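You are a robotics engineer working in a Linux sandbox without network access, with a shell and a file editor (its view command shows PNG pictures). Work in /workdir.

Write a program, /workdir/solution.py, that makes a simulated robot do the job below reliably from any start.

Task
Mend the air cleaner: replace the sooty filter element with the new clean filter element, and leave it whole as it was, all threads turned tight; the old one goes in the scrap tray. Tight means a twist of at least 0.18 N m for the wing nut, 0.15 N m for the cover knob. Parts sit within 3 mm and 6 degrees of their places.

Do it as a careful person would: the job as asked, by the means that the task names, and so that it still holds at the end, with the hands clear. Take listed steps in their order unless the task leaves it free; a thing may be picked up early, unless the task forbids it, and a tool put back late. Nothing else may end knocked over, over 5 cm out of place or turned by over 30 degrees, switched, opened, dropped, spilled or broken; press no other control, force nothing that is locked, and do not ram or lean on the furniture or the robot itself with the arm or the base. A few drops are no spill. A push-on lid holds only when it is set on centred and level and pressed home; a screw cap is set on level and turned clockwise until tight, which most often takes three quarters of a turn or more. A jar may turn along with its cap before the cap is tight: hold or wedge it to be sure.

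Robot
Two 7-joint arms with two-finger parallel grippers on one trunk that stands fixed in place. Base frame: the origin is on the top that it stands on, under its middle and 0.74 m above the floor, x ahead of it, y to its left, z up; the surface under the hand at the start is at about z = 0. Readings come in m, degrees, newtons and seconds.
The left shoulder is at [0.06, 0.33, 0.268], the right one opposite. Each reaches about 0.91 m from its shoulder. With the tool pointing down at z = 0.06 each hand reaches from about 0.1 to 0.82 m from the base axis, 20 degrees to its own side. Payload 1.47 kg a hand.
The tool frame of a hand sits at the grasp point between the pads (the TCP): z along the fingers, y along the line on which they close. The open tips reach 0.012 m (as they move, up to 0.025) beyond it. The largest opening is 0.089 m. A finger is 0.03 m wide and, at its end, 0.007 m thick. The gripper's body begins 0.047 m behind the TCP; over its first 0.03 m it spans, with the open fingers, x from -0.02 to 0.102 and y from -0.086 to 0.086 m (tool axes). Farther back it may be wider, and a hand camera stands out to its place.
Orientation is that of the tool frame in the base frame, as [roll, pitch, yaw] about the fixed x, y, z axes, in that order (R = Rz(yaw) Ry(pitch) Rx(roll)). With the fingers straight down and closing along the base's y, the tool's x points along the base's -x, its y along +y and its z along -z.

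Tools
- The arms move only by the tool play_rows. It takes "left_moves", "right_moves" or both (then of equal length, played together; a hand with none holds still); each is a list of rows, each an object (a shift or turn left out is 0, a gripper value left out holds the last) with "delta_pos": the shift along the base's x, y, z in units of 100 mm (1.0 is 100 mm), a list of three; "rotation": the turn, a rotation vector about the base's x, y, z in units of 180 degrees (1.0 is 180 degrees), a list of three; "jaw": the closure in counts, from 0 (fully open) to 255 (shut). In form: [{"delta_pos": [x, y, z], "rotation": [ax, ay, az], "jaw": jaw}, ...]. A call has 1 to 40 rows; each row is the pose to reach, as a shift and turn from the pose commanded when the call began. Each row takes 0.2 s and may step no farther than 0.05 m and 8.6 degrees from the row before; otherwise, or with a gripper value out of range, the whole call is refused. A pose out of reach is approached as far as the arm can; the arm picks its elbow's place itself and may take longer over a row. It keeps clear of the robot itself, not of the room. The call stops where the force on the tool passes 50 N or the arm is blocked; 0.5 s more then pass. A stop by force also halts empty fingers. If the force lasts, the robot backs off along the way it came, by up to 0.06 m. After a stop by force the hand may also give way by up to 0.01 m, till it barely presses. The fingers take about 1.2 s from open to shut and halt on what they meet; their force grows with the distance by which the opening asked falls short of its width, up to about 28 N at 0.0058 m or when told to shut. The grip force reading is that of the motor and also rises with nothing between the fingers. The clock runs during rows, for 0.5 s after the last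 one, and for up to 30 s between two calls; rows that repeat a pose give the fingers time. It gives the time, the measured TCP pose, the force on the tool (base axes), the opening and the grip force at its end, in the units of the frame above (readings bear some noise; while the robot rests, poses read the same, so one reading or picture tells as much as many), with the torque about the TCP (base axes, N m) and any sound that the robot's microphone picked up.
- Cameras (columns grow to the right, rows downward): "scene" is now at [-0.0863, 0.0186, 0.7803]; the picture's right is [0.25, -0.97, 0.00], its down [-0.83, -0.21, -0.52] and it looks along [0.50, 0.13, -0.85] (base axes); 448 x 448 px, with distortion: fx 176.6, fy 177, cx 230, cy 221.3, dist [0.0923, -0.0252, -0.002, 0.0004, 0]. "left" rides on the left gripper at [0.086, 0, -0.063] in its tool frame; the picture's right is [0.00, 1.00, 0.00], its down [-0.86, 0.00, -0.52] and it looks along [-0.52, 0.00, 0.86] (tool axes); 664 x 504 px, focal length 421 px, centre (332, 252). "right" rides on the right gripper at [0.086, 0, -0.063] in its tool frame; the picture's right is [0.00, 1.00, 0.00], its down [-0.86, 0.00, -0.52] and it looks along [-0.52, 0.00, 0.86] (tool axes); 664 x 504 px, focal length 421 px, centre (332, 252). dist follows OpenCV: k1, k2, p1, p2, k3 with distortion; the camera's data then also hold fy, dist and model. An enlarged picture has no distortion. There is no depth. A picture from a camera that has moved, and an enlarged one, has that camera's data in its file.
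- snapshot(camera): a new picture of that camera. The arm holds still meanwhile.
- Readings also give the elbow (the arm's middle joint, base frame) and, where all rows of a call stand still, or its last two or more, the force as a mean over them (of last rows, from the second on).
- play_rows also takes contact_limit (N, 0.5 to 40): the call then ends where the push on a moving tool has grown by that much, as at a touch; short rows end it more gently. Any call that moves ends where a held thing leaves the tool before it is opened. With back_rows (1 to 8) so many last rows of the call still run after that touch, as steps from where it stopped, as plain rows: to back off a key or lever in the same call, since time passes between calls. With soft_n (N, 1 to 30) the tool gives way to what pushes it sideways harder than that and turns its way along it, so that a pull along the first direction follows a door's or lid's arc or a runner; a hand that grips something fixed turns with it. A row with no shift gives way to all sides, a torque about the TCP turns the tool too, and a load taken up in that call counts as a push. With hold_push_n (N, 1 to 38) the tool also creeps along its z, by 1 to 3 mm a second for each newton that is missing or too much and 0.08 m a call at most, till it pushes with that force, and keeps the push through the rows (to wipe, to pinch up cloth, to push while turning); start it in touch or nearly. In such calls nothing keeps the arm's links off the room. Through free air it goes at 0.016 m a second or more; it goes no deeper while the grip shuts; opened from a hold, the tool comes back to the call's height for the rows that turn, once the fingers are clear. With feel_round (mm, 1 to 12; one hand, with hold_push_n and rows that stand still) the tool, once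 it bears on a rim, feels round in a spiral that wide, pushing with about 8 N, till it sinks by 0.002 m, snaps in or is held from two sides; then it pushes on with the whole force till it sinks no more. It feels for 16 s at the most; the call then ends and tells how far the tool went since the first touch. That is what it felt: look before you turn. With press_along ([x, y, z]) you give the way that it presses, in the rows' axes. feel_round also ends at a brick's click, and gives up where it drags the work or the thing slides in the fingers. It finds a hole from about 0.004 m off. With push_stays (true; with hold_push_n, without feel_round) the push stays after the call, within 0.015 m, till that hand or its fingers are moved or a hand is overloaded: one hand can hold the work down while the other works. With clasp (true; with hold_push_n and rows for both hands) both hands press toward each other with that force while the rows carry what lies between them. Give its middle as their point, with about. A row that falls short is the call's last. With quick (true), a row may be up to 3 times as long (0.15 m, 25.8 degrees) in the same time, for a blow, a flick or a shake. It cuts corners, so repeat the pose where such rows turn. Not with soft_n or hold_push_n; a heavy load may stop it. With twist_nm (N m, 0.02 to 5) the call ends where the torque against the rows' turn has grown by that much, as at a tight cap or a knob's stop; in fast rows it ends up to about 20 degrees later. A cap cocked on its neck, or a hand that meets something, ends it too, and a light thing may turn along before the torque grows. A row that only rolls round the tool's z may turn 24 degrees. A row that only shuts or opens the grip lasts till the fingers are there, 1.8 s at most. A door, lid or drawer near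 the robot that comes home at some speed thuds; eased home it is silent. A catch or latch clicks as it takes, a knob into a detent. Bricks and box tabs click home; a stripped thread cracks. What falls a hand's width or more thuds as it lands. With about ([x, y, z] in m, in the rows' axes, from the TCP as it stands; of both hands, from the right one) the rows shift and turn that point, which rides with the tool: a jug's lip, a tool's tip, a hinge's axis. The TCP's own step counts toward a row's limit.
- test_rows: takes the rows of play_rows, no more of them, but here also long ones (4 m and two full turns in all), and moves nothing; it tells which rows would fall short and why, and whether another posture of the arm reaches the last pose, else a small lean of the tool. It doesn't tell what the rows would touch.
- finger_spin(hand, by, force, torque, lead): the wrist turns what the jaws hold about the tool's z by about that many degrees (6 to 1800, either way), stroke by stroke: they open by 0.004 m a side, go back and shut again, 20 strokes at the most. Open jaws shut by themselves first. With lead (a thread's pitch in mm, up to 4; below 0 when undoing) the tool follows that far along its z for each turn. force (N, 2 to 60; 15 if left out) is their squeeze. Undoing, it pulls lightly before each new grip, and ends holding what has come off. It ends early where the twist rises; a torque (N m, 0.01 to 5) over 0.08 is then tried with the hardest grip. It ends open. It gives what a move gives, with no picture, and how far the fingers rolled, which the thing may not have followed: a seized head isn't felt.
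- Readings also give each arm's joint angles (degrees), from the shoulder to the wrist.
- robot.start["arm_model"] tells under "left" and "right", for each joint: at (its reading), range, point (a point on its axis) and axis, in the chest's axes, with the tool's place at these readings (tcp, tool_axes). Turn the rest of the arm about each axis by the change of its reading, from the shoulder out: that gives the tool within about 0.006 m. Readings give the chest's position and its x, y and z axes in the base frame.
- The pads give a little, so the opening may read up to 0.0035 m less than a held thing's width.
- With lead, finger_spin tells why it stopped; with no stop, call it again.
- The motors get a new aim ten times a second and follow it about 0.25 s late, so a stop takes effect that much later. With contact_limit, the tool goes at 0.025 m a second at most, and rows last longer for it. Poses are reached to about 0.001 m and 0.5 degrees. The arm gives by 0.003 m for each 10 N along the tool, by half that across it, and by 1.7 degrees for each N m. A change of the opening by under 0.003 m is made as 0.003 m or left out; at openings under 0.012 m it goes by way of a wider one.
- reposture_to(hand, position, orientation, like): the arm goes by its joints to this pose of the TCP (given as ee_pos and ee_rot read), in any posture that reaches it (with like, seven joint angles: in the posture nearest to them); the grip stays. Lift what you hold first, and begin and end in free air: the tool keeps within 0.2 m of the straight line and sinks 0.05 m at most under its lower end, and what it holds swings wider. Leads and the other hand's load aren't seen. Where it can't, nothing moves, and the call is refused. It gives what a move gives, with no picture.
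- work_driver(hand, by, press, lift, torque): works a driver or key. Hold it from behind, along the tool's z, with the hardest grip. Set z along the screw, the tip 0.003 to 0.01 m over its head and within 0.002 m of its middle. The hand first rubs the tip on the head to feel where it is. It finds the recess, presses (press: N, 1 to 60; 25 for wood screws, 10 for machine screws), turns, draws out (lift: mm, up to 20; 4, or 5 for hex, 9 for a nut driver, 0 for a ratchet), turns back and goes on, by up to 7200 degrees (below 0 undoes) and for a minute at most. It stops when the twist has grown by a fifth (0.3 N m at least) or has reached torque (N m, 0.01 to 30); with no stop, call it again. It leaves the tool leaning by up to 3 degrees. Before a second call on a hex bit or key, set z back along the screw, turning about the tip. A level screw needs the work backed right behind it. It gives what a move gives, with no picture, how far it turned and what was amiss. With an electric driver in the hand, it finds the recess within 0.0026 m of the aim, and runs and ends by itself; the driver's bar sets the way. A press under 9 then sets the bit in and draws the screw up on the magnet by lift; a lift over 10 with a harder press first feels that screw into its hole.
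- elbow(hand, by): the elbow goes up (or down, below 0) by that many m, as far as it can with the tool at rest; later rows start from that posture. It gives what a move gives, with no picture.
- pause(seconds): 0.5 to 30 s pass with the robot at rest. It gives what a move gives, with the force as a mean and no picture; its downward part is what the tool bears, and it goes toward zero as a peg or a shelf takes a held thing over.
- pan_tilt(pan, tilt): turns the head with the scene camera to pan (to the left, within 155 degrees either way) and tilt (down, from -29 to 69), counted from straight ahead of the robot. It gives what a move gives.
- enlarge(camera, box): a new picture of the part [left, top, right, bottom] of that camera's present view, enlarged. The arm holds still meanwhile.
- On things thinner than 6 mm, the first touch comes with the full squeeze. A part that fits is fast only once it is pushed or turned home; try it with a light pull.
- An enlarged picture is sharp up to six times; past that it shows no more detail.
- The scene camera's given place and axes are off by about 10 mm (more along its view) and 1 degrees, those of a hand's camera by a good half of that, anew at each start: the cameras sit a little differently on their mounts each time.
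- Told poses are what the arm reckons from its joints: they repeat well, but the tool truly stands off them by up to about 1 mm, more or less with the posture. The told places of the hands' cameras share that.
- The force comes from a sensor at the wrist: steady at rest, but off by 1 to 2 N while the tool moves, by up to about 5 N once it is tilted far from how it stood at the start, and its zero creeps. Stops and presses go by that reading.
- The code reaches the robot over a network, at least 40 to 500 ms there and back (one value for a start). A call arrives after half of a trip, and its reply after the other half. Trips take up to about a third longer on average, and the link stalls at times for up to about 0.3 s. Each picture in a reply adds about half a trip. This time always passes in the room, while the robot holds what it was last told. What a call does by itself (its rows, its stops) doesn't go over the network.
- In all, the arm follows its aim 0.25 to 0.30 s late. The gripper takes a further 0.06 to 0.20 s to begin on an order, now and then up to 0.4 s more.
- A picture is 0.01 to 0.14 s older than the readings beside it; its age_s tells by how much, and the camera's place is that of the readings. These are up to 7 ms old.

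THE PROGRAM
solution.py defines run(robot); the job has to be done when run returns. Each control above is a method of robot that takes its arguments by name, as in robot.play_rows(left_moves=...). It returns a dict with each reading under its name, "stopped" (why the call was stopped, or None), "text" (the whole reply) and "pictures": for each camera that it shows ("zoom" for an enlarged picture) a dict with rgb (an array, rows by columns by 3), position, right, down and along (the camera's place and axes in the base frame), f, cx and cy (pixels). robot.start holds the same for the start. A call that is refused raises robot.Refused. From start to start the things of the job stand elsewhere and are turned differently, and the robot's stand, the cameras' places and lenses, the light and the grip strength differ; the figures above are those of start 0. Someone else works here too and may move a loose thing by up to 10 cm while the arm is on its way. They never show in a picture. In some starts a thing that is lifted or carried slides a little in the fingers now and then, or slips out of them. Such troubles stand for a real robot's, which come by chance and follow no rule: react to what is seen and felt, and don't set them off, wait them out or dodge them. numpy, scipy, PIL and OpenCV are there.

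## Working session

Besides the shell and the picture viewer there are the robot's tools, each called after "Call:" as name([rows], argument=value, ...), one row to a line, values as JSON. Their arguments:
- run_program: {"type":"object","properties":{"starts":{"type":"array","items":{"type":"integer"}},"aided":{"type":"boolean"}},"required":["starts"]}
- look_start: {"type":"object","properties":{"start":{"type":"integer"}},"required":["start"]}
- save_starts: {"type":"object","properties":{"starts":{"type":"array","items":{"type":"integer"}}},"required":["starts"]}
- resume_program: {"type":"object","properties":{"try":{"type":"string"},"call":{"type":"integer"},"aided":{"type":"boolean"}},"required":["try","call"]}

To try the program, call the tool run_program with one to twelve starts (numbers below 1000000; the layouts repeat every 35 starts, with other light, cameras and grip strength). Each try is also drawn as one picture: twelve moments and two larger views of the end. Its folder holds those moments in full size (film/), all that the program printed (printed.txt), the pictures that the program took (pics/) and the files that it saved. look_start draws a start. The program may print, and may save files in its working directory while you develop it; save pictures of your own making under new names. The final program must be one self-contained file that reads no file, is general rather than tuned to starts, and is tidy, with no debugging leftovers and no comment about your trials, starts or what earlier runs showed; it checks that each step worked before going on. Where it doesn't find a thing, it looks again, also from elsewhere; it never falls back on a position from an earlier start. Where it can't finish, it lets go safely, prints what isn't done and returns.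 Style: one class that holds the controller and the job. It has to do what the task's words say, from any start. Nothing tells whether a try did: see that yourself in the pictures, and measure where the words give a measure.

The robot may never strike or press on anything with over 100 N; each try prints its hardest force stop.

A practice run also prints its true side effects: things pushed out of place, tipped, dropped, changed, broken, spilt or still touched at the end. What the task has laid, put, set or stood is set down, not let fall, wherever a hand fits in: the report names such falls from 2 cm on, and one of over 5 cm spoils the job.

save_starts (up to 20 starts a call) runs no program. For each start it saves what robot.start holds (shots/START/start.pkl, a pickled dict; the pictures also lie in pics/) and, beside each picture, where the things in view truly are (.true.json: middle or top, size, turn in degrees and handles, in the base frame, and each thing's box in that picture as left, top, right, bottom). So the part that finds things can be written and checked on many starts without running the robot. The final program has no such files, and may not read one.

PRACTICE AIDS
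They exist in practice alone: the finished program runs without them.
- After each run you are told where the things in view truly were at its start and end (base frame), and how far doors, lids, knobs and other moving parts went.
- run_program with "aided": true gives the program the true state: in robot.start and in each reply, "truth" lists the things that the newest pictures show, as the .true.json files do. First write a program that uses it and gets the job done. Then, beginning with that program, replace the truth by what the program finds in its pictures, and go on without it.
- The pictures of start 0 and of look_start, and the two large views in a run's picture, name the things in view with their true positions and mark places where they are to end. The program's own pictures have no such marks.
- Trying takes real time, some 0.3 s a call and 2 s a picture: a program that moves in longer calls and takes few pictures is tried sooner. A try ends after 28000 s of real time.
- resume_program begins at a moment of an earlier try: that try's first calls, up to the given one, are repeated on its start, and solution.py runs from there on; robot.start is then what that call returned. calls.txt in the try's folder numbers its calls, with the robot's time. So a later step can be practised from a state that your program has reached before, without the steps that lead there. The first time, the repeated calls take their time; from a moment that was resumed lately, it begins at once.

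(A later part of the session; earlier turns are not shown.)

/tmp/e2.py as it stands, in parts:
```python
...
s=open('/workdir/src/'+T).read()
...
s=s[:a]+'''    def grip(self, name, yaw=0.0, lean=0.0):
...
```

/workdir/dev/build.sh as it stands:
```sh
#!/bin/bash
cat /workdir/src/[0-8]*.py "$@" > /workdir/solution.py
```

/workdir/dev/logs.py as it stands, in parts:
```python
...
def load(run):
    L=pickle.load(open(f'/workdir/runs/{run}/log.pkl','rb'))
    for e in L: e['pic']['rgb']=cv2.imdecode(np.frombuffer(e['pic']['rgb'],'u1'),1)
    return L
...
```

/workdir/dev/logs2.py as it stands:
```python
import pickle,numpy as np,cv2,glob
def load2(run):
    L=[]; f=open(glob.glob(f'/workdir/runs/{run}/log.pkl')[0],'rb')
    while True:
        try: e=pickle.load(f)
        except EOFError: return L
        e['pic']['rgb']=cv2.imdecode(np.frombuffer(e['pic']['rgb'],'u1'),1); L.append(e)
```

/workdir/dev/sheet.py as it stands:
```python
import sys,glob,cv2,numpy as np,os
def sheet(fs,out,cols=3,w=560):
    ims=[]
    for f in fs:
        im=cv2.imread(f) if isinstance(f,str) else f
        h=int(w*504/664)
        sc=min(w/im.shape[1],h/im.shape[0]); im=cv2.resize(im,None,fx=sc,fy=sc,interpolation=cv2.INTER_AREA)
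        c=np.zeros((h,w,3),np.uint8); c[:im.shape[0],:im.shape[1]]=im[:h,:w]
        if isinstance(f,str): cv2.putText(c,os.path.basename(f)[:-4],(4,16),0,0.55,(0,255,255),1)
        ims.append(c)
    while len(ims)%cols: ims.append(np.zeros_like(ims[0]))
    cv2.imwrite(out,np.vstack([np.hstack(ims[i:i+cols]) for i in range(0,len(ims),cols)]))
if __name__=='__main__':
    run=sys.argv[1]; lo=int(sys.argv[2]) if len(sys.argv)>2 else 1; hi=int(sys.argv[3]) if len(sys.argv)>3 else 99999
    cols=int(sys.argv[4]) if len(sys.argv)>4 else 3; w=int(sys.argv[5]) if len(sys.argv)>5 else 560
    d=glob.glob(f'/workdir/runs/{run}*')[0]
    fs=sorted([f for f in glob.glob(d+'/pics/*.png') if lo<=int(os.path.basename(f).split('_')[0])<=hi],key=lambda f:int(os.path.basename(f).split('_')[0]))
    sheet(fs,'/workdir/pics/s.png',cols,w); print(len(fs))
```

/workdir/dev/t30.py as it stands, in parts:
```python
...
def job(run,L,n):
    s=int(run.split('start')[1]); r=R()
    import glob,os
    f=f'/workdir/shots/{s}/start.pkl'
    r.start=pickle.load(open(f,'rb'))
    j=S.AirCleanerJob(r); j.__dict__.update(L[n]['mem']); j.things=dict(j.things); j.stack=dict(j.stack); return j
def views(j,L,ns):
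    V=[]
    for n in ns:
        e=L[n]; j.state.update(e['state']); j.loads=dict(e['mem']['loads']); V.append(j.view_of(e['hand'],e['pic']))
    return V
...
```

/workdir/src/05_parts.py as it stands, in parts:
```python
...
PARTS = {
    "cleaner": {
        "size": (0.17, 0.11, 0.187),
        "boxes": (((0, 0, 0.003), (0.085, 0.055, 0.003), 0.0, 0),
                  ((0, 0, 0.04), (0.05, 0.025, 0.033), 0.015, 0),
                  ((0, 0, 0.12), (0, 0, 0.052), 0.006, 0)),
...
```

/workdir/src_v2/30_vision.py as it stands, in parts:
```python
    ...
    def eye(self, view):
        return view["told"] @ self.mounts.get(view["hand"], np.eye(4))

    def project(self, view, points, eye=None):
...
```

```bash
cd /workdir; cat src/70_fitting.py src/80_job.py src/90_run.py; cat dev/d_log.py dev/d_full.py dev/d_drop.py dev/t30.py dev/insp.py dev/sum.sh dev/show.py dev/views.py
```

```text
    # ------------------------------------------------------------------ fitting parts

    def seat_of(self, name, yaw):
        """Where a part belongs on the cleaner; the sleeve has to follow the element."""
        below = self.stack.get("new element", np.eye(4)) if name == "sleeve" else np.eye(4)
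        return self.things["cleaner"] @ self.upright(below, PARTS[name]["seat"]) @ self.frame(yaw=yaw)

    def seated(self, name):
        """Whether a part on the cleaner was last seen at its seat."""
        x, y, z, yaw, pitch, roll = self.numbers_of(self.stack[name])
        turn = 0.0 if "twist" in PARTS[name] else self.wrap(yaw, 180)
        return (np.linalg.norm([x, y, z - PARTS[name]["seat"]]) < 0.0027
                and np.linalg.norm([turn, pitch, roll]) < 4.5)

    def fit(self, hand):
        """Put the load on the cleaner, screw it tight if it has a thread, and check how it sits."""
        name = self.loads[hand][0]
        part, threaded = PARTS[name], "twist" in PARTS[name]
        if self.askew(hand):
            self.set_aside(hand, hand)
            return False
        yaws = range(0, 360, 15) if threaded else (0, 180)
        low = np.array([self.station_for(hand, self.seat_of(name, yaw)) for yaw in yaws])
        high = low + UP * (CLEAR_Z - part["seat"])
        stops = (high, low, low - HALF_TURN, high - HALF_TURN) if threaded else (high, low)
        prices = (0, 8) if name in self.grasps else 0
        k, view = self.carry(hand, np.stack(stops, axis=1), ("cleaner",), prices)
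        if view is None or self.askew(hand):
            return False
        self.sight_cleaner(view)
        seat = self.seat_of(name, yaws[k])
        if threaded:
            seat = seat @ self.frame(yaw=low[k, 3] - self.station_for(hand, seat)[3])
        goal = self.station_for(hand, seat)
        self.move(hand, [*goal[:2], high[k, 2], *goal[3:]])
        short = self.lower(hand, goal[2] + 0.0045 * threaded, 0.183 - part["seat"])
        if short > 0.003 or threaded and not self.screw_on(hand, name, seat):
            self.move_to_height(hand, high[k, 2], step=0.01)
            return False
        self.let_go(hand, part["opening"], CLEAR_Z + 0.02)
        self.stack[name] = np.linalg.inv(self.things["cleaner"]) @ seat
        return self.sight_on_cleaner(self.look(hand), name) and self.seated(name)

    # ------------------------------------------------------------------ threads

    def roll(self, hand, turn, lead=0.0, **options):
        """Turn the hand about the upright through its grasp point, following a thread."""
        here = self.plumb(*self.station(hand)[:4])
        goal = here + self.plumb(0, 0, lead * turn / 360, turn)
        return self.play(hand, self.line(here, goal, turn=23), **options)

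    def regrip(self, hand, name, start, turn):
        """Let go of a threaded part, roll back by about this turn to start, and shut the jaws."""
        here = self.station(hand)
        centred = self.plumb(*start[:3], here[3])
        back = self.plumb(*start[:3], here[3] + turn + self.wrap(start[3] - here[3] - turn))
        self.play(hand, [PARTS[name]["opening"], *self.line(here, centred),
                         *self.line(centred, back, turn=23), 0.0])

    def on_thread(self, hand):
        """Whether what the jaws hold resists a light pull."""
        before, z = self.force(hand)[2], self.station(hand)[2]
        self.move_to_height(hand, z + 0.003)
        resists = self.force(hand)[2] < before - 2.5
        resists = resists or not self.move_to_height(hand, z + 0.008, step=0.002, contact_limit=4)
        if resists:
            self.move_to_height(hand, z)
        return resists

    def unscrew(self, hand, name):
        """Undo a thread by half turns, till a light pull lifts the part."""
        start = self.station(hand)
        ahead = (self.yaw_of(self.place_of(name)) - start[3]) % PARTS[name]["period"]
        self.roll(hand, ahead)
        self.set_jaws(hand, 0.0)
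        for count in range(25):
            self.roll(hand, 180 if count else 180 - ahead, LEAD)
            if not self.feels(hand):
                return False
            if not self.on_thread(hand):
                return True
            start[2] += LEAD / 2 * (count < 13)
            self.regrip(hand, name, start, -180)
        return False

    def twist(self, hand):
        return self.state[hand + "_ft_torque"][2]

    def start_thread(self, hand, seat):
        """Turn the load half round about its own axis; tell whether its thread has taken."""
        circle = np.array([self.station_for(hand, seat @ self.frame(yaw=-yaw))
                           for yaw in np.arange(0, 181, 7.5)])
        circle[:, 2] = self.station(hand)[2] - 0.0007
        for _ in range(2):
            self.play(hand, circle)
            if self.on_thread(hand):
                return True
            self.play(hand, circle[::-1] + 0.002 * UP)
        return False

    def screw_on(self, hand, name, seat):
        """Run the load down its thread by half turns and tighten it by small ones. The twist is
        read right after each of those, since the pads creep, and judged by the last three."""
        start = self.plumb(*seat[:2, 3], seat[2, 3] + PARTS[name]["grip"] + 0.001, self.station(hand)[3])
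        if not self.start_thread(hand, seat):
            return False
        idle = []
        for _ in range(24):
            self.regrip(hand, name, start, 180)
            idle.append(self.twist(hand))
            if self.roll(hand, -180, LEAD, twist_nm=0.12):
                continue
            twists = [0.0, 0.0]
            while (left := 90 + self.wrap(self.station(hand)[3] - start[3] + 90)) > 2:
                if not self.roll(hand, -min(left, 4)):
                    return False
                twists.append(self.twist(hand) - np.median(idle))
                if np.mean(twists[-3:]) > PARTS[name]["twist"]:
                    return True
        return False

    # ------------------------------------------------------------------ the job

    def effort_to_scrap(self, hand):
        paths = self.drop_paths(self.grip("old element").pose, self.tray_poses())
        return self.effort(hand, paths, ELEMENT["opening"], ("tray",))

    def choose_hand(self):
        """The arm that has the easier work at the cleaner and can do the most without help."""
        costs = {}
        for hand in SIDE:
            costs[hand] = sum(min(self.effort_to_take(hand, name), 200) for name in ("nut", "sleeve"))
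            costs[hand] += min(self.effort_to_take(hand, "new element"), DETOUR)
            costs[hand] += min(self.effort_to_scrap(hand), DETOUR)
            costs[hand] += 2 * max(0, 10 - len(self.spots([hand], "cover")))
        return min(costs, key=costs.get)

    def choose_taker(self, name, hand, setbacks):
        """Which hand is to take a part that this one needs, and how it may lean; None if no hand
        can get at it."""
        efforts = {}
        for way in itertools.product((hand, self.other(hand)),
                                     [UPRIGHT] if name in self.stack else [UPRIGHT, LEANS]):
            taker, leans = way
            extra = DETOUR + (taker not in self.mounts) + 2 * (leans == LEANS) if efforts else 0
            extra += 0.7 * DETOUR * setbacks[way]
            if extra < min(efforts.values(), default=np.inf):
                efforts[way] = self.effort_to_take(taker, name, leans) + extra
        return min(efforts, key=efforts.get) if min(efforts.values()) < np.inf else None

    def pick_up(self, name, hand, way, setbacks):
        """Take a part in the chosen way. If there is none, look at it closely, and then drag it."""
        if way:
            self.take_turn(way[0])
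            if self.take(way[0], name, way[1]):
                return
            self.shun(self.place_of(name))
        elif name in self.things:
            if setbacks[None] and self.lowest(name, self.things[name]) < ALOFT:
                self.drag(name)
            else:
                self.take_turn(hand)
                self.find(hand, name)
        setbacks[way] += 1
        if setbacks.total() > 8:
            raise RuntimeError(f"the {name} could not be taken")

    def transfer(self, name, hand, deliver=None):
        """Have a hand take a part and deliver it, or just see to it that it could. The other hand
        passes on what is out of its reach, and takes over if it keeps failing."""
        setbacks, failures = Counter(), 0
        for _ in range(24):
            try:
                if not self.holder():
                    way = self.choose_taker(name, hand, setbacks)
                    if way == (hand, UPRIGHT) and not deliver and not self.fallen(self.place_of(name)):
                        return
                    self.pick_up(name, hand, way, setbacks)
                if deliver and self.loads[hand] and deliver(hand):
                    return
                if self.holder():
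                    failures += 1
                    hand = hand if failures % 4 else self.other(hand)
                    if not (deliver and self.loads[hand]) or failures % 4 == 2:
                        self.set_aside(self.holder(), hand)
                        setbacks.clear()
            except self.Slipped:
                self.find_slipped(self.holder())
        raise RuntimeError(f"the {name} could not be moved to its place")

    def mend(self):
        self.survey()
        for hand in SIDE:
            self.rest(hand)
        hand = self.choose_hand()
        for name in reversed(AS_FOUND[1:]):
            self.transfer(name, hand, self.set_aside)
        self.transfer("new element", hand)
        efforts = {arm: self.effort_to_scrap(arm) + DETOUR * (arm != hand) for arm in SIDE}
        self.transfer("old element", min(efforts, key=efforts.get), self.scrap)
        self.undone.remove("old element")
        for name in AS_LEFT:
            self.transfer(name, hand, self.fit)
            self.undone.remove(name)
        for hand in SIDE:
            self.rest(hand)

    def give_up(self, reason):
        """Say what isn't done, set down whatever is held and take the hands away."""
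        print(f"Not finished: {reason}. Not put in place: {', '.join(self.undone) or 'nothing'}.")
        for hand in SIDE:
            with contextlib.suppress(self.robot.Refused, self.Slipped, RuntimeError):
                if self.loads[hand]:
                    self.set_aside(hand)
            with contextlib.suppress(self.robot.Refused, self.Slipped):
                if self.loads[hand]:
                    height = self.station(hand)[2]
                    self.move_to_height(hand, 0.02, step=0.005, contact_limit=4)
                    self.let_go(hand, self.spans[hand] + 0.016, height)
                self.rest(hand)


def run(robot):
    job = AirCleanerJob(robot)
    try:
        job.mend()
    except (RuntimeError, robot.Refused) as trouble:
        job.give_up(trouble)

import sys,pickle,time
np.set_printoptions(precision=4,suppress=True,linewidth=200)
TRUE={'cleaner':'filter cover','leaflet':'air cleaner leaflet','tray':'scrap tray','new element':'clean filter element','old element':'sooty filter element','sleeve':'foam sleeve','plate':'filter plate','nut':'wing nut','cover':'filter cover','knob':'cover knob'}
T0=time.time()
class Dev(AirCleanerJob):
    ncall=0; truth={}; fresh={}; nview=0
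    def say(self,*a): print('[%d %.0f %.0f]'%(self.ncall,self.state['time'],time.time()-T0),*a)
    def call(self,control,**a):
        t=time.time()
        try: rep=super().call(control,**a)
        except self.robot.Refused as e:
            self.say('   REFUSED',control,e); raise
        except self.Slipped:
            self.ncall+=1; self.say('SLIPPED in',control); raise
        self.ncall+=1
        if rep.get('truth'):
            self.fresh={t['name']:t for t in rep['truth'] if 'centre' in t}; self.truth.update(self.fresh)
        if control=='snapshot':
            p=dict(rep['pictures'][a['camera']]); p['rgb']=cv2.imencode('.jpg',p['rgb'],[cv2.IMWRITE_JPEG_QUALITY,98,cv2.IMWRITE_JPEG_SAMPLING_FACTOR,cv2.IMWRITE_JPEG_SAMPLING_FACTOR_444])[1].tobytes()
            self.nview+=1
            with open('log.pkl','ab') as f: pickle.dump(dict(n=self.ncall,hand=a['camera'],pic=p,state={k:v for k,v in self.state.items() if k not in('pictures','arm_model')},truth=rep.get('truth'),mem=self.memory()),f)
            self.say('   look',self.nview-1,a['camera'],self.station(a['camera']))
        elif control=='test_rows': self.say('   test',rep['text'][:200])
        elif control!='pause':
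            h=a.get('hand') or ('left' if 'left_moves' in a else 'right')
            extra=[l for l in rep['text'].split('\n') if not l.startswith(('left_','right_','time','chest','head')) and 'joints allow' not in l and l.strip()]
            self.say('  ',control[:4],h[0],len(a.get(h+'_moves',())),{k:v for k,v in a.items() if k not in('hand','left_moves','right_moves','position','orientation','like')} or '',np.array([*self.state[h+'_ee_pos'],self.state[h+'_ee_rot'][2]]),'w',self.width(h),self.state[h+'_grip_force'],'F',self.force(h),'Tz',self.state[h+'_ft_torque'][2],'q',np.round(self.state[h+'_joint angles']).astype(int),(' | '.join(extra))[:260])
        return rep
    def memory(self): return {k:getattr(self,k) for k in('lenses','mounts','wood','bare','brink','things','stack','loads','spans','grasps','rests','aim','hand') if hasattr(self,k)}
    def off(self,name,pose):
        t=self.fresh.get(TRUE[name]) or self.truth.get(TRUE[name])
        if not t: return ''
        c=self.apply(pose,(0,0,t['size'][2]/2))
        return 'err %s %s%s'%(np.round([*(c[:2]-t['centre'][:2])*1000,(pose[2,3]-t['foot_top_z'][0])*1000*(name!='cleaner'),self.wrap(self.yaw_of(pose)-t['yaw'],PARTS[name]['period'])],1),'tilt %s'%t['tilt'] if t['tilt'] else '','' if TRUE[name] in self.fresh else '(old)')
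    def search(self,name,views,*a,**k):
        t=time.time(); pose,sc=super().search(name,views,*a,**k); self.say('search',name,len(views),self.numbers_of(pose)[:4],'%.2f'%sc,self.off(name,pose),'%.1fs'%(time.time()-t)); return pose,sc
    def measure(self,views,group,pose,reach,*a,**k):
        t=time.time(); p,m=super().measure(views,group,pose,reach,*a,**k); d=self.numbers_of(np.linalg.inv(pose)@p)
        self.say('measure',group[0][0],'shift',np.round([*d[:3]*1000,*d[3:]],1),'merit %.2f'%m,self.off(group[0][0],p@group[0][1]),'%.1fs'%(time.time()-t)); return p,m
    def approach(self,hand,options,*a,**k):
        t=time.time(); r=super().approach(hand,options,*a,**k); self.say('approach',hand,len(options),'->',r,'%.1fs'%(time.time()-t)); return r
    def tr(self,name):
        t=self.fresh.get(TRUE[name]); return t and 'TRUE %s yaw %s tilt %s'%(t['centre'],t['yaw'],t['tilt'])
    def make_out(self,name,views,place):
        p,m=super().make_out(name,views,place); self.say('MADE OUT',name,self.apply(p,(0,0,PARTS[name]['size'][2]/2)),'yaw %.0f tilt %.0f merit %.2f'%(self.yaw_of(p),self.tilt_of(p),m),self.tr(name)); return p,m
    def line_up(self,hand,name,leans):
        p,g=super().line_up(hand,name,leans)
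        self.say('LINE UP',hand,name,None if p is None else (p[2].round(3),'span %.4f price %.1f after %.0f'%(g.span,g.price,self.tilt_of(self.rightest(name,g.pose,g.span))))); return p,g
    def take(self,hand,name,leans):
        r=super().take(hand,name,leans); self.say('TAKE',hand,name,r); return r
    def set_down(self,hand,pose):
        self.say('SET DOWN',self.loads[hand][0],'tilt %.0f'%self.tilt_of(pose),self.station_for(hand,pose).round(3)); r=super().set_down(hand,pose); self.say('SET DOWN ->',r); return r
    def fit(self,hand):
        n=self.loads[hand][0]; r=super().fit(hand); self.say('FIT',n,r); return r
    def scrap(self,hand):
        r=super().scrap(hand); self.say('SCRAP',r); return r
    def drag(self,name):
        self.say('DRAG',name); super().drag(name)
    def find(self,hand,name):
        self.say('FIND',name); super().find(hand,name); self.say('FOUND',name,'stack' if name in self.stack else '',self.numbers_of(self.place_of(name)).round(3))
def run(robot):
    sys.stdout=open('out.txt','w',buffering=1)
    j=Dev(robot)
    try: j.mend(); print('DONE')
    except RuntimeError as e: print('GAVE UP',e); j.give_up(e)
    except Exception:
        import traceback; traceback.print_exc(file=sys.stdout)

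class Dropper(Dev):
    """Practice only: lets go of loads on the way, to exercise the recovery."""
    left=None; drops=0; chance=0.4
    def call(self,control,**a):
        h=self.holder(); rows=h and a.get(h+'_moves')
        if not h: self.left=None
        if control=='play_rows' and rows and not any('jaw' in r for r in rows):
            if self.left is None:
                r=self.dice; name=self.loads[h][0]
                p=self.chance*(0.3 if name in self.dropped else 1)
                self.left=(r.uniform(0.02,0.14) if r.uniform()<0.6 else r.uniform(0.14,0.45)) if r.uniform()<p else 1e9
            run=np.cumsum(np.linalg.norm(np.diff([[0,0,0]]+[r['delta_pos'] for r in rows],axis=0),axis=1))/10
            if run[-1]>self.left and 'contact_limit' not in a:
                k=int(np.searchsorted(run,self.left)); rows=[dict(r) for r in rows[:k+4]]
                for r in rows[k:]: r['jaw']=int(255*(1-(self.spans[h]+0.007)/OPEN))
                rows+=rows[-1:]*2
                self.dropped.add(self.loads[h][0]); self.left=None
                super().call(control,**{h+'_moves':rows[:40]}); self.say('DROPPED',self.loads[h][0],self.tool(h)[:3,3]); raise self.Slipped
            self.left-=run[-1]
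        return super().call(control,**a)
def run(robot):
    sys.stdout=open('out.txt','w',buffering=1)
    j=Dropper(robot); j.dropped=set(); j.dice=np.random.default_rng(int(abs(robot.start['right_ee_pos'][0])*1e4+robot.start['pictures']['left']['rgb'].sum()))
    try: j.mend(); print('DONE')
    except RuntimeError as e: print('GAVE UP',e); j.give_up(e)
    except Exception:
        import traceback; traceback.print_exc(file=sys.stdout)
"""t30.py RUN name looks... : pose search on logged views"""
import sys,pickle,time; sys.path[:0]=['/workdir','/workdir/dev']
import solution as S,numpy as np,cv2
from logs2 import load2
from sheet import sheet
np.set_printoptions(precision=4,suppress=True,linewidth=200)
TRUE={'cleaner':'filter cover','leaflet':'air cleaner leaflet','tray':'scrap tray','new element':'clean filter element','old element':'sooty filter element','sleeve':'foam sleeve','plate':'filter plate','nut':'wing nut','cover':'filter cover','knob':'cover knob'}
class R: pass
def job(run,L,n):
    s=int(run.split('start')[1]); r=R()
    import glob,os
    f=f'/workdir/shots/{s}/start.pkl'
    r.start=pickle.load(open(f,'rb'))
    j=S.AirCleanerJob(r); j.__dict__.update(L[n]['mem']); j.things=dict(j.things); j.stack=dict(j.stack); return j
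def views(j,L,ns):
    V=[]
    for n in ns:
        e=L[n]; j.state.update(e['state']); j.loads=dict(e['mem']['loads']); V.append(j.view_of(e['hand'],e['pic']))
    return V
def draw(j,v,name,pose,zoom=True):
    im=np.ascontiguousarray(np.clip(v['rgb'],0,255).astype('u1')[...,::-1])
    pts,_=j.shown_edges(v,np.full(v['rays'].shape[:2],9.),[(name,np.eye(4))],pose,[])
    px=j.project(v,j.apply(pose,pts)); c=j.project(v,j.apply(pose,j.shape(name)[2])); m=c.mean(0); h=max(np.ptp(c,axis=0).max()*0.75,40); k=250/h
    A=np.array([[k,0,250-k*m[0]],[0,k,250-k*m[1]]]); im=cv2.warpAffine(im,A,(500,500),flags=cv2.INTER_CUBIC)
    for p in px: cv2.circle(im,tuple(np.round(k*(p-m)+250).astype(int).tolist()),1,(255,0,255),-1)
    return im
if __name__=='__main__':
    run=sys.argv[1].replace('_','_start'); name=sys.argv[2]; ns=list(map(int,sys.argv[3:])); L=load2(run); j=job(run,L,ns[-1])
    j.things.pop(name,None); j.stack.pop(name,None); V=views(j,L,ns)
    t=[t for n in ns for t in (L[n]['truth'] or []) if t['name']==TRUE[name]]; print(t[-1:] )
    x,y=t[-1]['centre'][:2]
    place,sc=j.search(name,V,(x-.2,y-.2,x+.2,y+.2)); print('search',j.numbers_of(place),sc)
    m=j.measure
    def ml(*a):
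        t=time.time(); p,q=m(*a); print('  ',j.numbers_of(a[2]).round(3),'tilt %.0f'%j.tilt_of(a[2]),'->',j.apply(p,(0,0,S.PARTS[name]['size'][2]/2)),'tilt %.0f low %.4f merit %.2f %.1fs'%(j.tilt_of(p),j.lowest(name,p),q,time.time()-t)); return p,q
    j.measure=ml
    t=time.time(); pose,merit=j.make_out(name,V,place); print(j.numbers_of(pose),merit,time.time()-t)
    t=time.time(); G=j.pinches(name,pose) if j.fallen(pose) else []; print(len(G),'%.1fs'%(time.time()-t))
    for g in G[:24:3]: print(j.station_at(pose@g.pose).round(3),'span %.4f price %.1f after %.0f'%(g.span,g.price,j.tilt_of(j.rightest(name,g.pose,g.span))))
    sheet([draw(j,v,name,pose) for v in V],'/workdir/pics/s.png',len(V),500)
"""collect the inspections of some runs into dev/insp.pkl"""
import sys,re,glob,pickle,os; sys.path[:0]=['/workdir','/workdir/dev']
from logs2 import load2
TRUE={'new element':'clean filter element','old element':'sooty filter element','sleeve':'foam sleeve','plate':'filter plate','nut':'wing nut','cover':'filter cover','knob':'cover knob'}
out=pickle.load(open('/workdir/dev/insp.pkl','rb')) if os.path.exists('/workdir/dev/insp.pkl') else []
for pre in sys.argv[1:]:
  for d in sorted(glob.glob(f'/workdir/runs/{pre}_start*')):
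    run=os.path.basename(d); L=load2(run); looks=[]; place=None
    if any(c['run']==run for c in out): continue
    for l in open(d+'/out.txt'):
        m=re.search(r'look (\d+)',l)
        if m: looks.append(int(m[1]))
        m=re.search(r'search ([a-z ]+) \d+ \[([^]]*)\]',l)
        if m: place=list(map(float,m[2].split()))
        m=re.search(r'MADE OUT ([a-z ]+) \[',l)
        if m:
            ns=looks[-2:]; t=[t for n in ns for t in (L[n]['truth'] or []) if t['name']==TRUE[m[1]]]
            out.append(dict(run=run,name=m[1],ns=ns,L={n:L[n] for n in ns},truth=t[-1] if t else None,place=place,line=l.strip()))
pickle.dump(out,open('/workdir/dev/insp.pkl','wb')); print(len(out))
for i,c in enumerate(out): print(i,c['run'],c['ns'],c['line'][c['line'].index('OUT')+4:][:140])
#!/bin/bash
for d in /workdir/runs/$1_start*; do echo "== $(basename $d) $(grep '^\[' $d/out.txt | tail -1 | cut -d']' -f1)]"; grep -E 'TAKE.*False|FIT.*False|SCRAP False|FIND|MADE OUT|GAVE|DONE|Traceback|Error|SET DOWN -> False|DROPPED|DRAG|FIT knob True' $d/out.txt | sed 's/^\[\([0-9]*\) [0-9 ]*\]/\1/; s/  */ /g; s/MADE OUT [a-z ]*\[[^]]*\] yaw [-0-9]* /~/; s/ yaw [-0-9.]*//' | uniq | tr '\n' ';' | cut -c1-${2:-1500}; echo; done
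#!/usr/bin/env python3
"""show.py RUN FROM TO [q] [pattern]"""
import sys,re,glob
run=glob.glob('/workdir/runs/%s*/out.txt'%sys.argv[1]) if '_' not in sys.argv[1] else ['/workdir/runs/%s/out.txt'%sys.argv[1].replace('_','_start')]
a,b=int(sys.argv[2]),int(sys.argv[3]); opts=sys.argv[4:]; pat=[o for o in opts if o!='q']
for l in open(run[0]):
    m=re.match(r'\[(\d+) ',l)
    if m and not a<=int(m[1])<=b: continue
    if 'q' not in opts: l=re.sub(r' q \[[^]]*\]','',l)
    if pat and m and not re.search(pat[0],l): continue
    l=re.sub(r' +',' ',l).replace('[ ','[').replace(' ]',']').replace("contact_limit","cl").replace("(right hand)","").replace("(left hand)","").replace('approached as far as the arm can','').replace('the force on the tool changed by as much as was asked','TOUCH').replace('the torque grew by the amount asked','TWIST')
    l=re.sub(r'; the commanded pose is now the measured one[^|]*','',l)
    print(l.rstrip()[:250])
"""views.py RUN look... : sheet of logged looks"""
import sys; sys.path.insert(0,'/workdir/dev')
from logs2 import load2
from sheet import sheet
import cv2
ims=[]; cache={}
for a in sys.argv[1:]:
    if '_' in a: L=cache.setdefault(a,load2(a.replace('_','_start'))); continue
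    e=L[int(a)]; im=e['pic']['rgb'][...,::-1].copy(); cv2.putText(im,'%s call %d'%(a,e['n']),(5,22),0,0.7,(0,255,255),2); ims.append(im)
sheet(ims,'/workdir/pics/s.png',min(3,len(ims)),600)
```

```bash
cd /workdir; cat > dev/evi.py <<'EOF'
"""evi.py [idx...] : run make_out on the logged inspections"""
import sys,pickle,time; sys.path[:0]=['/workdir','/workdir/dev']
from t30 import *
C=pickle.load(open('/workdir/dev/insp.pkl','rb'))
def setup(c):
    j=job(c['run'],c['L'],c['ns'][-1]); name=c['name']
    j.things.pop(name,None); j.stack.pop(name,None); V=views(j,c['L'],c['ns'])
    return j,V
if __name__=='__main__':
    for i,c in enumerate(C):
        t=c['truth']
        print(i,c['run'],c['name'],c['ns'],c['place'],t and (t['centre'],t['yaw'],t['tilt']),c['line'][c['line'].index('yaw'):][:30])
EOF
python3 dev/evi.py | cut -c1-200
```

```text
0 033_start15 sleeve [38, 39] [-0.1326, 0.2076, 0.0, 42.0] ([-0.131, 0.209, 0.021], 45.0, 0) yaw 45 tilt 0 merit 1.07 TRUE 
1 033_start15 plate [46, 47] [0.1177, -0.1649, 0.0, 102.0] ([0.116, -0.157, 0.01], 110.0, 163) yaw -85 tilt 125 merit 0.12 TR
2 033_start15 plate [49, 50] [0.1177, -0.1513, 0.0, 108.0] ([0.116, -0.157, 0.01], 110.0, 163) yaw -71 tilt 161 merit 0.79 TR
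3 033_start4 cover [20, 21] [0.1766, -0.1142, 0.0, 156.0] ([0.1, -0.12, 0.123], 90.0, 0) yaw 90 tilt 0 merit 0.92 TRUE 
4 033_start4 nut [27, 28] [0.3453, -0.2068, 0.0, 48.0] None yaw 48 tilt 0 merit 0.00 None
5 033_start4 nut [29, 30] [0.3453, -0.2068, 0.0, 48.0] ([0.1, -0.12, 0.153], -100.0, 0) yaw 81 tilt 0 merit 0.71 TRUE 
6 033_start6 plate [43, 44] [0.208, 0.4798, 0.0, 132.0] ([0.208, 0.483, 0.007], 134.0, 0) yaw 134 tilt 0 merit 1.02 TRUE
7 034_start1 knob [14, 15] [-0.1055, -0.2456, 0.0, 6.0] ([0.169, -0.177, 0.009], 39.0, 180) yaw 6 tilt 0 merit 0.00 TRUE [
8 034_start1 knob [20, 21] [0.172, -0.173, 0.0, 12.0] ([0.169, -0.177, 0.009], 39.0, 180) yaw -20 tilt 0 merit 0.80 TRUE
9 034_start1 sleeve [36, 37] [-0.0212, 0.1274, 0.0, 108.0] ([-0.016, 0.115, 0.028], -76.0, 90) yaw -76 tilt 90 merit 0.79 TRU
10 034_start1 sleeve [41, 42] [0.1304, 0.6284, 0.0, 132.0] ([0.129, 0.627, 0.021], 134.0, 0) yaw 133 tilt 0 merit 1.05 TRUE
11 034_start1 plate [57, 58] [0.2754, -0.191, 0.0, 42.0] ([0.275, -0.189, 0.007], -138.0, 0) yaw 42 tilt 0 merit 1.04 TRUE 
12 034_start1 cover [67, 68] [0.0914, -0.1051, 0.0, 96.0] ([0.099, -0.088, 0.036], -135.0, 91) yaw -135 tilt 91 merit 0.79 TR
13 034_start1 cover [71, 72] [0.1419, -0.137, 0.0, 36.0] ([0.146, -0.127, 0.045], -134.0, 0) yaw 45 tilt 0 merit 0.92 TRUE 
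14 034_start1 knob [82, 83] [0.153, 0.01, 0.0, 0.0] ([0.149, 0.008, 0.009], -32.0, 180) yaw -32 tilt 0 merit 0.71 TRUE
15 034_start1 knob [87, 88] [0.2299, 0.2239, 0.0, 18.0] ([0.225, 0.226, 0.009], -16.0, 0) yaw 43 tilt 0 merit 0.90 TRUE 
16 034_start1 knob [90, 91] [0.2281, 0.2265, 0.0, 24.0] ([0.225, 0.226, 0.009], -16.0, 0) yaw 43 tilt 0 merit 0.85 TRUE 
17 034_start12 cover [21, 22] [0.193, -0.1253, 0.0, 132.0] ([0.1, -0.121, 0.132], 90.0, 6) yaw 90 tilt 6 merit 0.73 TRUE 
18 034_start12 plate [31, 32] [0.1901, -0.2839, 0.0, 150.0] ([0.1, -0.12, 0.133], 90.0, 0) yaw 90 tilt 0 merit 0.88 TRUE 
19 034_start12 plate [35, 36] [0.1904, -0.2841, 0.0, 150.0] ([0.1, -0.119, 0.133], 90.0, 0) yaw 90 tilt 0 merit 0.96 TRUE 
20 034_start12 sleeve [42, 43] [0.1021, -0.0592, 0.0, 6.0] ([0.1, -0.12, 0.103], 89.0, 0) yaw 89 tilt 0 merit 1.01 TRUE 
21 034_start12 old element [53, 54] [0.1669, -0.2392, 0.0, 90.0] ([0.168, -0.241, 0.027], 95.0, 5) yaw -85 tilt 5 merit 0.87 TRUE
22 034_start12 old element [64, 65] [0.2643, 0.1487, 0.0, 42.0] ([0.266, 0.15, 0.024], 40.0, 0) yaw 32 tilt 153 merit 0.37 TRU
23 034_start12 old element [67, 68] [0.2916, 0.1805, 0.0, 54.0] ([0.266, 0.15, 0.024], 40.0, 0) yaw 41 tilt 0 merit 0.83 TRUE 
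24 034_start12 old element [71, 72] [0.2659, 0.147, 0.0, 42.0] ([0.266, 0.147, 0.024], 41.0, 0) yaw -149 tilt 99 merit 0.32 TR
25 034_start12 old element [74, 75] [0.5159, 0.4425, 0.0, 54.0] ([0.266, 0.147, 0.024], 41.0, 0) yaw 54 tilt 0 merit 0.00 TRUE 
26 034_start12 old element [80, 81] [0.3, 0.1727, 0.0, 36.0] ([0.266, 0.147, 0.024], 41.0, 0) yaw 41 tilt 1 merit 0.85 TRUE 
27 034_start12 new element [87, 88] [0.2412, -0.5168, 0.0, 90.0] ([0.243, -0.517, 0.024], -88.0, 0) yaw 92 tilt 0 merit 0.91 TRUE 
28 034_start12 sleeve [94, 95] [0.235, -0.1223, 0.0, 84.0] ([0.234, -0.123, 0.028], 90.0, 90) yaw 90 tilt 90 merit 0.77 TRUE
29 034_start12 sleeve [99, 100] [0.2689, -0.1253, 0.0, 90.0] ([0.266, -0.128, 0.021], 91.0, 0) yaw 91 tilt 0 merit 1.03 TRUE 
30 034_start12 nut [109, 110] [0.2204, -0.0573, 0.0, 0.0] ([0.22, -0.054, 0.007], 178.0, 96) yaw 178 tilt 98 merit 0.49 TRU
31 034_start12 nut [114, 115] [0.2248, -0.1116, 0.0, 54.0] ([0.221, -0.11, 0.007], -132.0, 96) yaw -131 tilt 92 merit 0.49 TR
32 034_start12 nut [119, 120] [0.2254, -0.113, 0.0, 48.0] ([0.223, -0.112, 0.007], -126.0, 96) yaw 55 tilt 107 merit 0.51 TRU
33 034_start12 nut [124, 125] [0.23, -0.127, 0.0, 0.0] ([0.23, -0.128, 0.01], 175.0, 0) yaw -5 tilt 0 merit 0.75 TRUE 
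34 034_start12 nut [128, 129] [0.2306, -0.1274, 0.0, 174.0] ([0.23, -0.127, 0.01], 177.0, 0) yaw 176 tilt 0 merit 0.75 TRUE
35 034_start14 cover [16, 17] [0.2264, 0.1184, 0.0, 66.0] ([0.233, 0.127, 0.047], -125.0, 2) yaw -125 tilt 2 merit 0.81 TRU
36 034_start14 plate [26, 27] [0.2025, 0.13, 0.0, 132.0] ([0.085, 0.085, 0.133], -134.0, 0) yaw 46 tilt 0 merit 0.65 TRUE 
37 034_start14 old element [38, 39] [0.2302, 0.2216, 0.0, 132.0] ([0.443, 0.294, 0.027], -123.0, 99) yaw 132 tilt 0 merit 0.00 None
38 034_start14 old element [44, 45] [0.4409, 0.2864, 0.0, 60.0] ([0.443, 0.294, 0.027], -123.0, 99) yaw 57 tilt 99 merit 0.72 TRUE
39 034_start14 old element [50, 51] [0.0226, -0.5468, 0.0, 132.0] ([0.025, -0.545, 0.023], -52.0, 99) yaw -51 tilt 107 merit 0.44 TR
40 034_start14 old element [54, 55] [0.0308, -0.5549, 0.0, 126.0] ([0.025, -0.545, 0.023], -52.0, 99) yaw -52 tilt 98 merit 0.73 TRU
41 034_start14 old element [58, 59] [0.0256, -0.542, 0.0, 120.0] ([0.025, -0.542, 0.023], -53.0, 99) yaw 127 tilt 98 merit 0.76 TRU
42 034_start14 old element [62, 63] [0.0156, -0.5429, 0.0, 120.0] ([0.017, -0.545, 0.023], -53.0, 99) yaw -53 tilt 98 merit 0.67 TRU
43 034_start14 old element [67, 68] [0.0009, -0.4871, 0.0, 168.0] ([-0.006, -0.485, 0.023], -4.0, 99) yaw 176 tilt 93 merit 0.42 TRU
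44 034_start14 old element [71, 72] [-0.0029, -0.4853, 0.0, 168.0] ([-0.006, -0.485, 0.023], -4.0, 99) yaw 176 tilt 98 merit 0.72 TRU
45 034_start18 nut [23, 24] [0.2928, -0.2955, 0.0, 120.0] None yaw 103 tilt 27 merit 0.07 Non
46 034_start18 nut [25, 26] [0.2928, -0.2955, 0.0, 120.0] ([0.05, -0.17, 0.153], -160.0, 0) yaw 20 tilt 0 merit 0.66 TRUE 
47 034_start18 new element [39, 40] [0.1938, -0.3139, 0.0, 156.0] ([0.195, -0.315, 0.024], -24.0, 0) yaw 156 tilt 0 merit 0.78 TRUE
48 034_start18 old element [46, 47] [0.1047, -0.0244, 0.0, 168.0] ([0.05, -0.17, 0.102], 89.0, 0) yaw 89 tilt 0 merit 0.89 TRUE 
49 034_start18 knob [69, 70] [0.4415, 0.2152, 0.0, 12.0] ([0.793, 0.096, -0.728], 112.0, 47) yaw 12 tilt 0 merit 0.00 TRUE 
50 034_start18 knob [78, 79] [0.64, 0.235, 0.0, 6.0] ([0.793, 0.096, -0.728], 112.0, 47) yaw 6 tilt 0 merit 0.00 TRUE [
51 034_start18 knob [84, 85] [-0.197, 0.472, 0.0, 0.0] ([0.793, 0.096, -0.728], 112.0, 47) yaw 0 tilt 0 merit 0.00 TRUE [
52 034_start18 knob [90, 91] [-0.371, 0.442, 0.0, 42.0] ([0.793, 0.096, -0.728], 112.0, 47) yaw 42 tilt 0 merit 0.00 TRUE 
53 034_start2 cover [16, 17] [0.2267, -0.0294, 0.0, 6.0] ([0.15, -0.031, 0.123], -90.0, 0) yaw 90 tilt 0 merit 0.90 TRUE 
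54 034_start2 plate [26, 27] [0.2781, -0.2143, 0.0, 42.0] ([0.279, -0.214, 0.007], -148.0, 0) yaw 33 tilt 0 merit 1.05 TRUE 
55 034_start2 old element [37, 38] [0.2038, 0.2977, 0.0, 102.0] ([0.204, 0.299, 0.045], -69.0, 23) yaw 111 tilt 24 merit 0.76 TRU
56 034_start2 nut [56, 57] [0.2705, -0.1619, 0.0, 0.0] ([0.271, -0.161, 0.01], -3.0, 0) yaw -3 tilt 0 merit 0.78 TRUE 
57 034_start22 knob [14, 15] [0.4, 0.0721, 0.0, 24.0] ([0.398, 0.079, 0.009], -124.0, 180) yaw -3 tilt 0 merit 0.64 TRUE 
58 034_start22 cover [21, 22] [0.4002, 0.327, 0.0, 6.0] ([0.4, 0.178, 0.128], 92.0, 3) yaw -89 tilt 3 merit 0.51 TRUE
59 034_start22 sleeve [34, 35] [0.4018, 0.2394, 0.0, 6.0] ([0.4, 0.18, 0.103], 90.0, 0) yaw 90 tilt 0 merit 1.05 TRUE 
60 034_start22 plate [51, 52] [0.4796, -0.3809, 0.0, 0.0] ([0.48, -0.379, 0.007], 3.0, 0) yaw 3 tilt 0 merit 1.05 TRUE [
61 034_start22 knob [68, 69] [0.4236, -0.0656, 0.0, 6.0] ([0.425, -0.069, 0.009], -75.0, 180) yaw -15 tilt 0 merit 0.74 TRUE
62 034_start22 knob [74, 75] [0.3423, 0.0311, 0.0, 12.0] ([0.341, 0.031, 0.012], -90.0, 50) yaw 90 tilt 0 merit 0.00 TRUE 
63 034_start22 knob [77, 78] [0.3423, 0.0311, 0.0, 24.0] ([0.341, 0.031, 0.012], -90.0, 50) yaw -5 tilt 52 merit 0.77 TRUE
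64 034_start22 knob [80, 81] [0.3453, 0.0309, 0.0, 24.0] ([0.341, 0.031, 0.012], -90.0, 50) yaw 174 tilt 130 merit 0.51 TR
65 034_start22 knob [86, 87] [0.3487, 0.0297, 0.0, 6.0] ([0.341, 0.031, 0.012], -83.0, 47) yaw -130 tilt 133 merit 0.30 T
66 034_start22 knob [93, 94] [0.655, 0.619, 0.0, 6.0] ([0.341, 0.031, 0.012], -83.0, 47) yaw 6 tilt 0 merit 0.00 TRUE [
67 034_start22 knob [99, 100] [0.709, 0.448, 0.0, 18.0] ([0.341, 0.031, 0.012], -83.0, 47) yaw 18 tilt 0 merit 0.00 TRUE 
68 034_start22 knob [103, 104] [0.655, 0.568, 0.0, 24.0] ([0.341, 0.031, 0.012], -83.0, 47) yaw 24 tilt 0 merit 0.00 TRUE 
69 034_start25 sleeve [29, 30] [0.0511, -0.1103, 0.0, 6.0] ([0.05, -0.171, 0.103], 91.0, 0) yaw 91 tilt 0 merit 0.89 TRUE 
70 034_start25 new element [40, 41] [0.2, -0.2803, 0.0, 78.0] ([0.2, -0.28, 0.024], 75.0, 0) yaw 75 tilt 0 merit 0.96 TRUE 
71 034_start25 nut [59, 60] [0.0896, 0.1606, 0.0, 0.0] ([0.09, 0.162, 0.01], -2.0, 0) yaw -1 tilt 0 merit 0.79 TRUE 
72 034_start25 cover [66, 67] [-0.0608, -0.2788, 0.0, 150.0] ([0.198, 0.261, 0.036], 66.0, 91) yaw 90 tilt 0 merit 0.00 TRUE 
73 034_start25 cover [73, 74] [0.2091, 0.2582, 0.0, 54.0] ([0.198, 0.261, 0.036], 66.0, 91) yaw -113 tilt 90 merit 0.69 TR
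74 034_start25 cover [78, 79] [0.1703, 0.0443, 0.0, 72.0] ([0.173, 0.046, 0.045], 91.0, 0) yaw 91 tilt 0 merit 0.95 TRUE 
75 034_start25 knob [90, 91] [0.2245, -0.0297, 0.0, 0.0] ([0.227, -0.029, 0.009], -90.0, 0) yaw -90 tilt 179 merit 0.59 TR
76 034_start25 knob [95, 96] [0.18, 0.018, 0.0, 0.0] ([0.18, 0.014, 0.016], -180.0, 90) yaw 0 tilt 0 merit 0.00 TRUE [
77 034_start25 knob [98, 99] [0.063, -0.018, 0.0, 30.0] ([0.18, 0.014, 0.016], -180.0, 90) yaw 30 tilt 0 merit 0.00 TRUE 
78 034_start25 knob [104, 105] [-0.209, 0.436, 0.0, 6.0] ([0.18, 0.014, 0.016], -180.0, 90) yaw 6 tilt 0 merit 0.00 TRUE [
79 034_start25 knob [110, 111] [-0.392, 0.448, 0.0, 12.0] ([0.18, 0.014, 0.016], -180.0, 90) yaw 12 tilt 0 merit 0.00 TRUE 
80 034_start25 knob [116, 117] [-0.308, 0.46, 0.0, 0.0] ([0.18, 0.014, 0.016], -180.0, 90) yaw 0 tilt 0 merit 0.00 TRUE [
81 034_start26 sleeve [37, 38] [0.2814, 0.4913, 0.0, 90.0] ([0.281, 0.489, 0.021], 89.0, 0) yaw 89 tilt 0 merit 1.07 TRUE 
82 034_start26 plate [44, 45] [0.391, 0.2396, 0.0, 102.0] ([0.394, 0.228, 0.007], 100.0, 180) yaw 136 tilt 74 merit 0.15 TRU
83 034_start26 plate [47, 48] [0.3955, 0.2351, 0.0, 96.0] ([0.394, 0.228, 0.007], 100.0, 180) yaw 100 tilt 0 merit 0.62 TRUE
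84 034_start33 nut [20, 21] [0.5265, 0.0757, 0.0, 54.0] ([0.526, 0.077, 0.01], 56.0, 0) yaw 56 tilt 0 merit 0.74 TRUE 
85 034_start33 new element [36, 37] [0.5185, -0.0629, 0.0, 18.0] ([0.513, -0.066, 0.024], 19.0, 0) yaw 19 tilt 0 merit 0.98 TRUE 
86 034_start33 plate [46, 47] [0.3502, -0.1855, 0.0, 72.0] ([0.349, -0.187, 0.007], 65.0, 0) yaw 64 tilt 0 merit 1.05 TRUE 
87 034_start33 cover [61, 62] [0.1545, 0.2309, 0.0, 72.0] ([0.155, 0.228, 0.045], 59.0, 0) yaw 59 tilt 0 merit 0.95 TRUE 
88 034_start33 cover [64, 65] [0.1618, 0.2334, 0.0, 54.0] ([0.155, 0.228, 0.045], 59.0, 0) yaw 59 tilt 0 merit 0.92 TRUE 
89 034_start33 cover [70, 71] [0.2175, 0.2797, 0.0, 72.0] ([0.216, 0.278, 0.045], 59.0, 0) yaw 59 tilt 0 merit 0.92 TRUE 
90 034_start33 knob [77, 78] [0.5242, 0.1314, 0.0, 0.0] ([0.352, -0.324, 0.009], -107.0, 0) yaw 90 tilt 0 merit 0.00 TRUE 
91 034_start33 knob [84, 85] [0.352, -0.323, 0.0, 6.0] ([0.352, -0.324, 0.009], -107.0, 0) yaw 12 tilt 0 merit 0.94 TRUE 
92 034_start34 plate [22, 23] [0.2579, -0.389, 0.0, 24.0] ([0.257, -0.386, 0.007], -154.0, 0) yaw 26 tilt 0 merit 1.05 TRUE 
93 034_start34 plate [26, 27] [0.281, -0.4524, 0.0, 12.0] ([0.282, -0.452, 0.007], -171.0, 0) yaw 9 tilt 0 merit 1.05 TRUE [
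94 034_start34 new element [42, 43] [-0.15, -0.5227, 0.0, 24.0] ([0.115, -0.008, -0.717], -14.0, 99) yaw 24 tilt 0 merit 0.00 TRUE 
95 034_start8 old element [34, 35] [0.1866, -0.1033, 0.0, 48.0] ([0.187, -0.101, 0.028], -130.0, 0) yaw 49 tilt 0 merit 0.94 TRUE 
96 034_start8 new element [42, 43] [0.1997, 0.1621, 0.0, 78.0] ([0.199, 0.166, 0.024], 73.0, 0) yaw 73 tilt 0 merit 0.92 TRUE 
97 034_start8 new element [46, 47] [0.1992, 0.1659, 0.0, 66.0] ([0.199, 0.166, 0.024], 73.0, 0) yaw 73 tilt 0 merit 0.89 TRUE 
98 034_start8 nut [64, 65] [0.2199, 0.549, 0.0, 36.0] ([0.219, 0.548, 0.01], -138.0, 0) yaw 41 tilt 0 merit 0.72 TRUE 
99 034_start8 knob [74, 75] [0.1998, 0.0614, 0.0, 0.0] ([0.2, 0.061, 0.009], 87.0, 0) yaw 27 tilt 0 merit 1.00 TRUE 
100 034_start9 knob [17, 18] [0.0003, -0.1255, 0.0, 6.0] ([-0.001, -0.123, 0.009], 122.0, 0) yaw 2 tilt 0 merit 0.90 TRUE [
101 034_start9 cover [24, 25] [0.2238, 0.3316, 0.0, 90.0] ([0.05, 0.13, 0.123], 90.0, 0) yaw 90 tilt 0 merit 0.86 TRUE 
102 034_start9 plate [50, 51] [-0.0711, -0.1247, 0.0, 48.0] ([-0.071, -0.126, 0.007], 48.0, 0) yaw 48 tilt 0 merit 1.05 TRUE 
103 034_start9 nut [57, 58] [0.2305, 0.1197, 0.0, 96.0] ([0.23, 0.121, 0.01], 95.0, 0) yaw 95 tilt 0 merit 0.78 TRUE 
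```

```bash
cd /workdir; dev/build.sh >/dev/null; cat > dev/t33.py <<'EOF'
import sys; sys.path[:0]=['/workdir','/workdir/dev']
from evi import *
ims=[]
for i in map(int,sys.argv[1:]):
    c=C[i]; j,V=setup(c); t=c['truth']; name=c['name']
    for v in V:
        im=np.ascontiguousarray(np.clip(c['L'][c['ns'][V.index(v) if False else [id(x) for x in V].index(id(v))]]['pic']['rgb'],0,255).astype('u1')[...,::-1])
        m=j.project(v,np.array([t['centre']]))[0]; d=np.linalg.norm(j.eye(v)[:3,3]-t['centre']); h=S.PARTS[name]['size'][0]*0.8*v['focal'][0]/d; k=150/h
        A=np.array([[k,0,150-k*m[0]],[0,k,150-k*m[1]]]); im=cv2.warpAffine(im,A,(300,300),flags=cv2.INTER_CUBIC)
        cv2.putText(im,'%d tilt %s'%(i,t['tilt']),(5,20),0,0.6,(0,255,255),2); ims.append(im)
sheet(ims,'/workdir/pics/s.png',6,300)
EOF
python3 dev/t33.py 8 14 15 57 61 62 63 64 65 75 76 91 99 100 83
```

```text
(no output)
```

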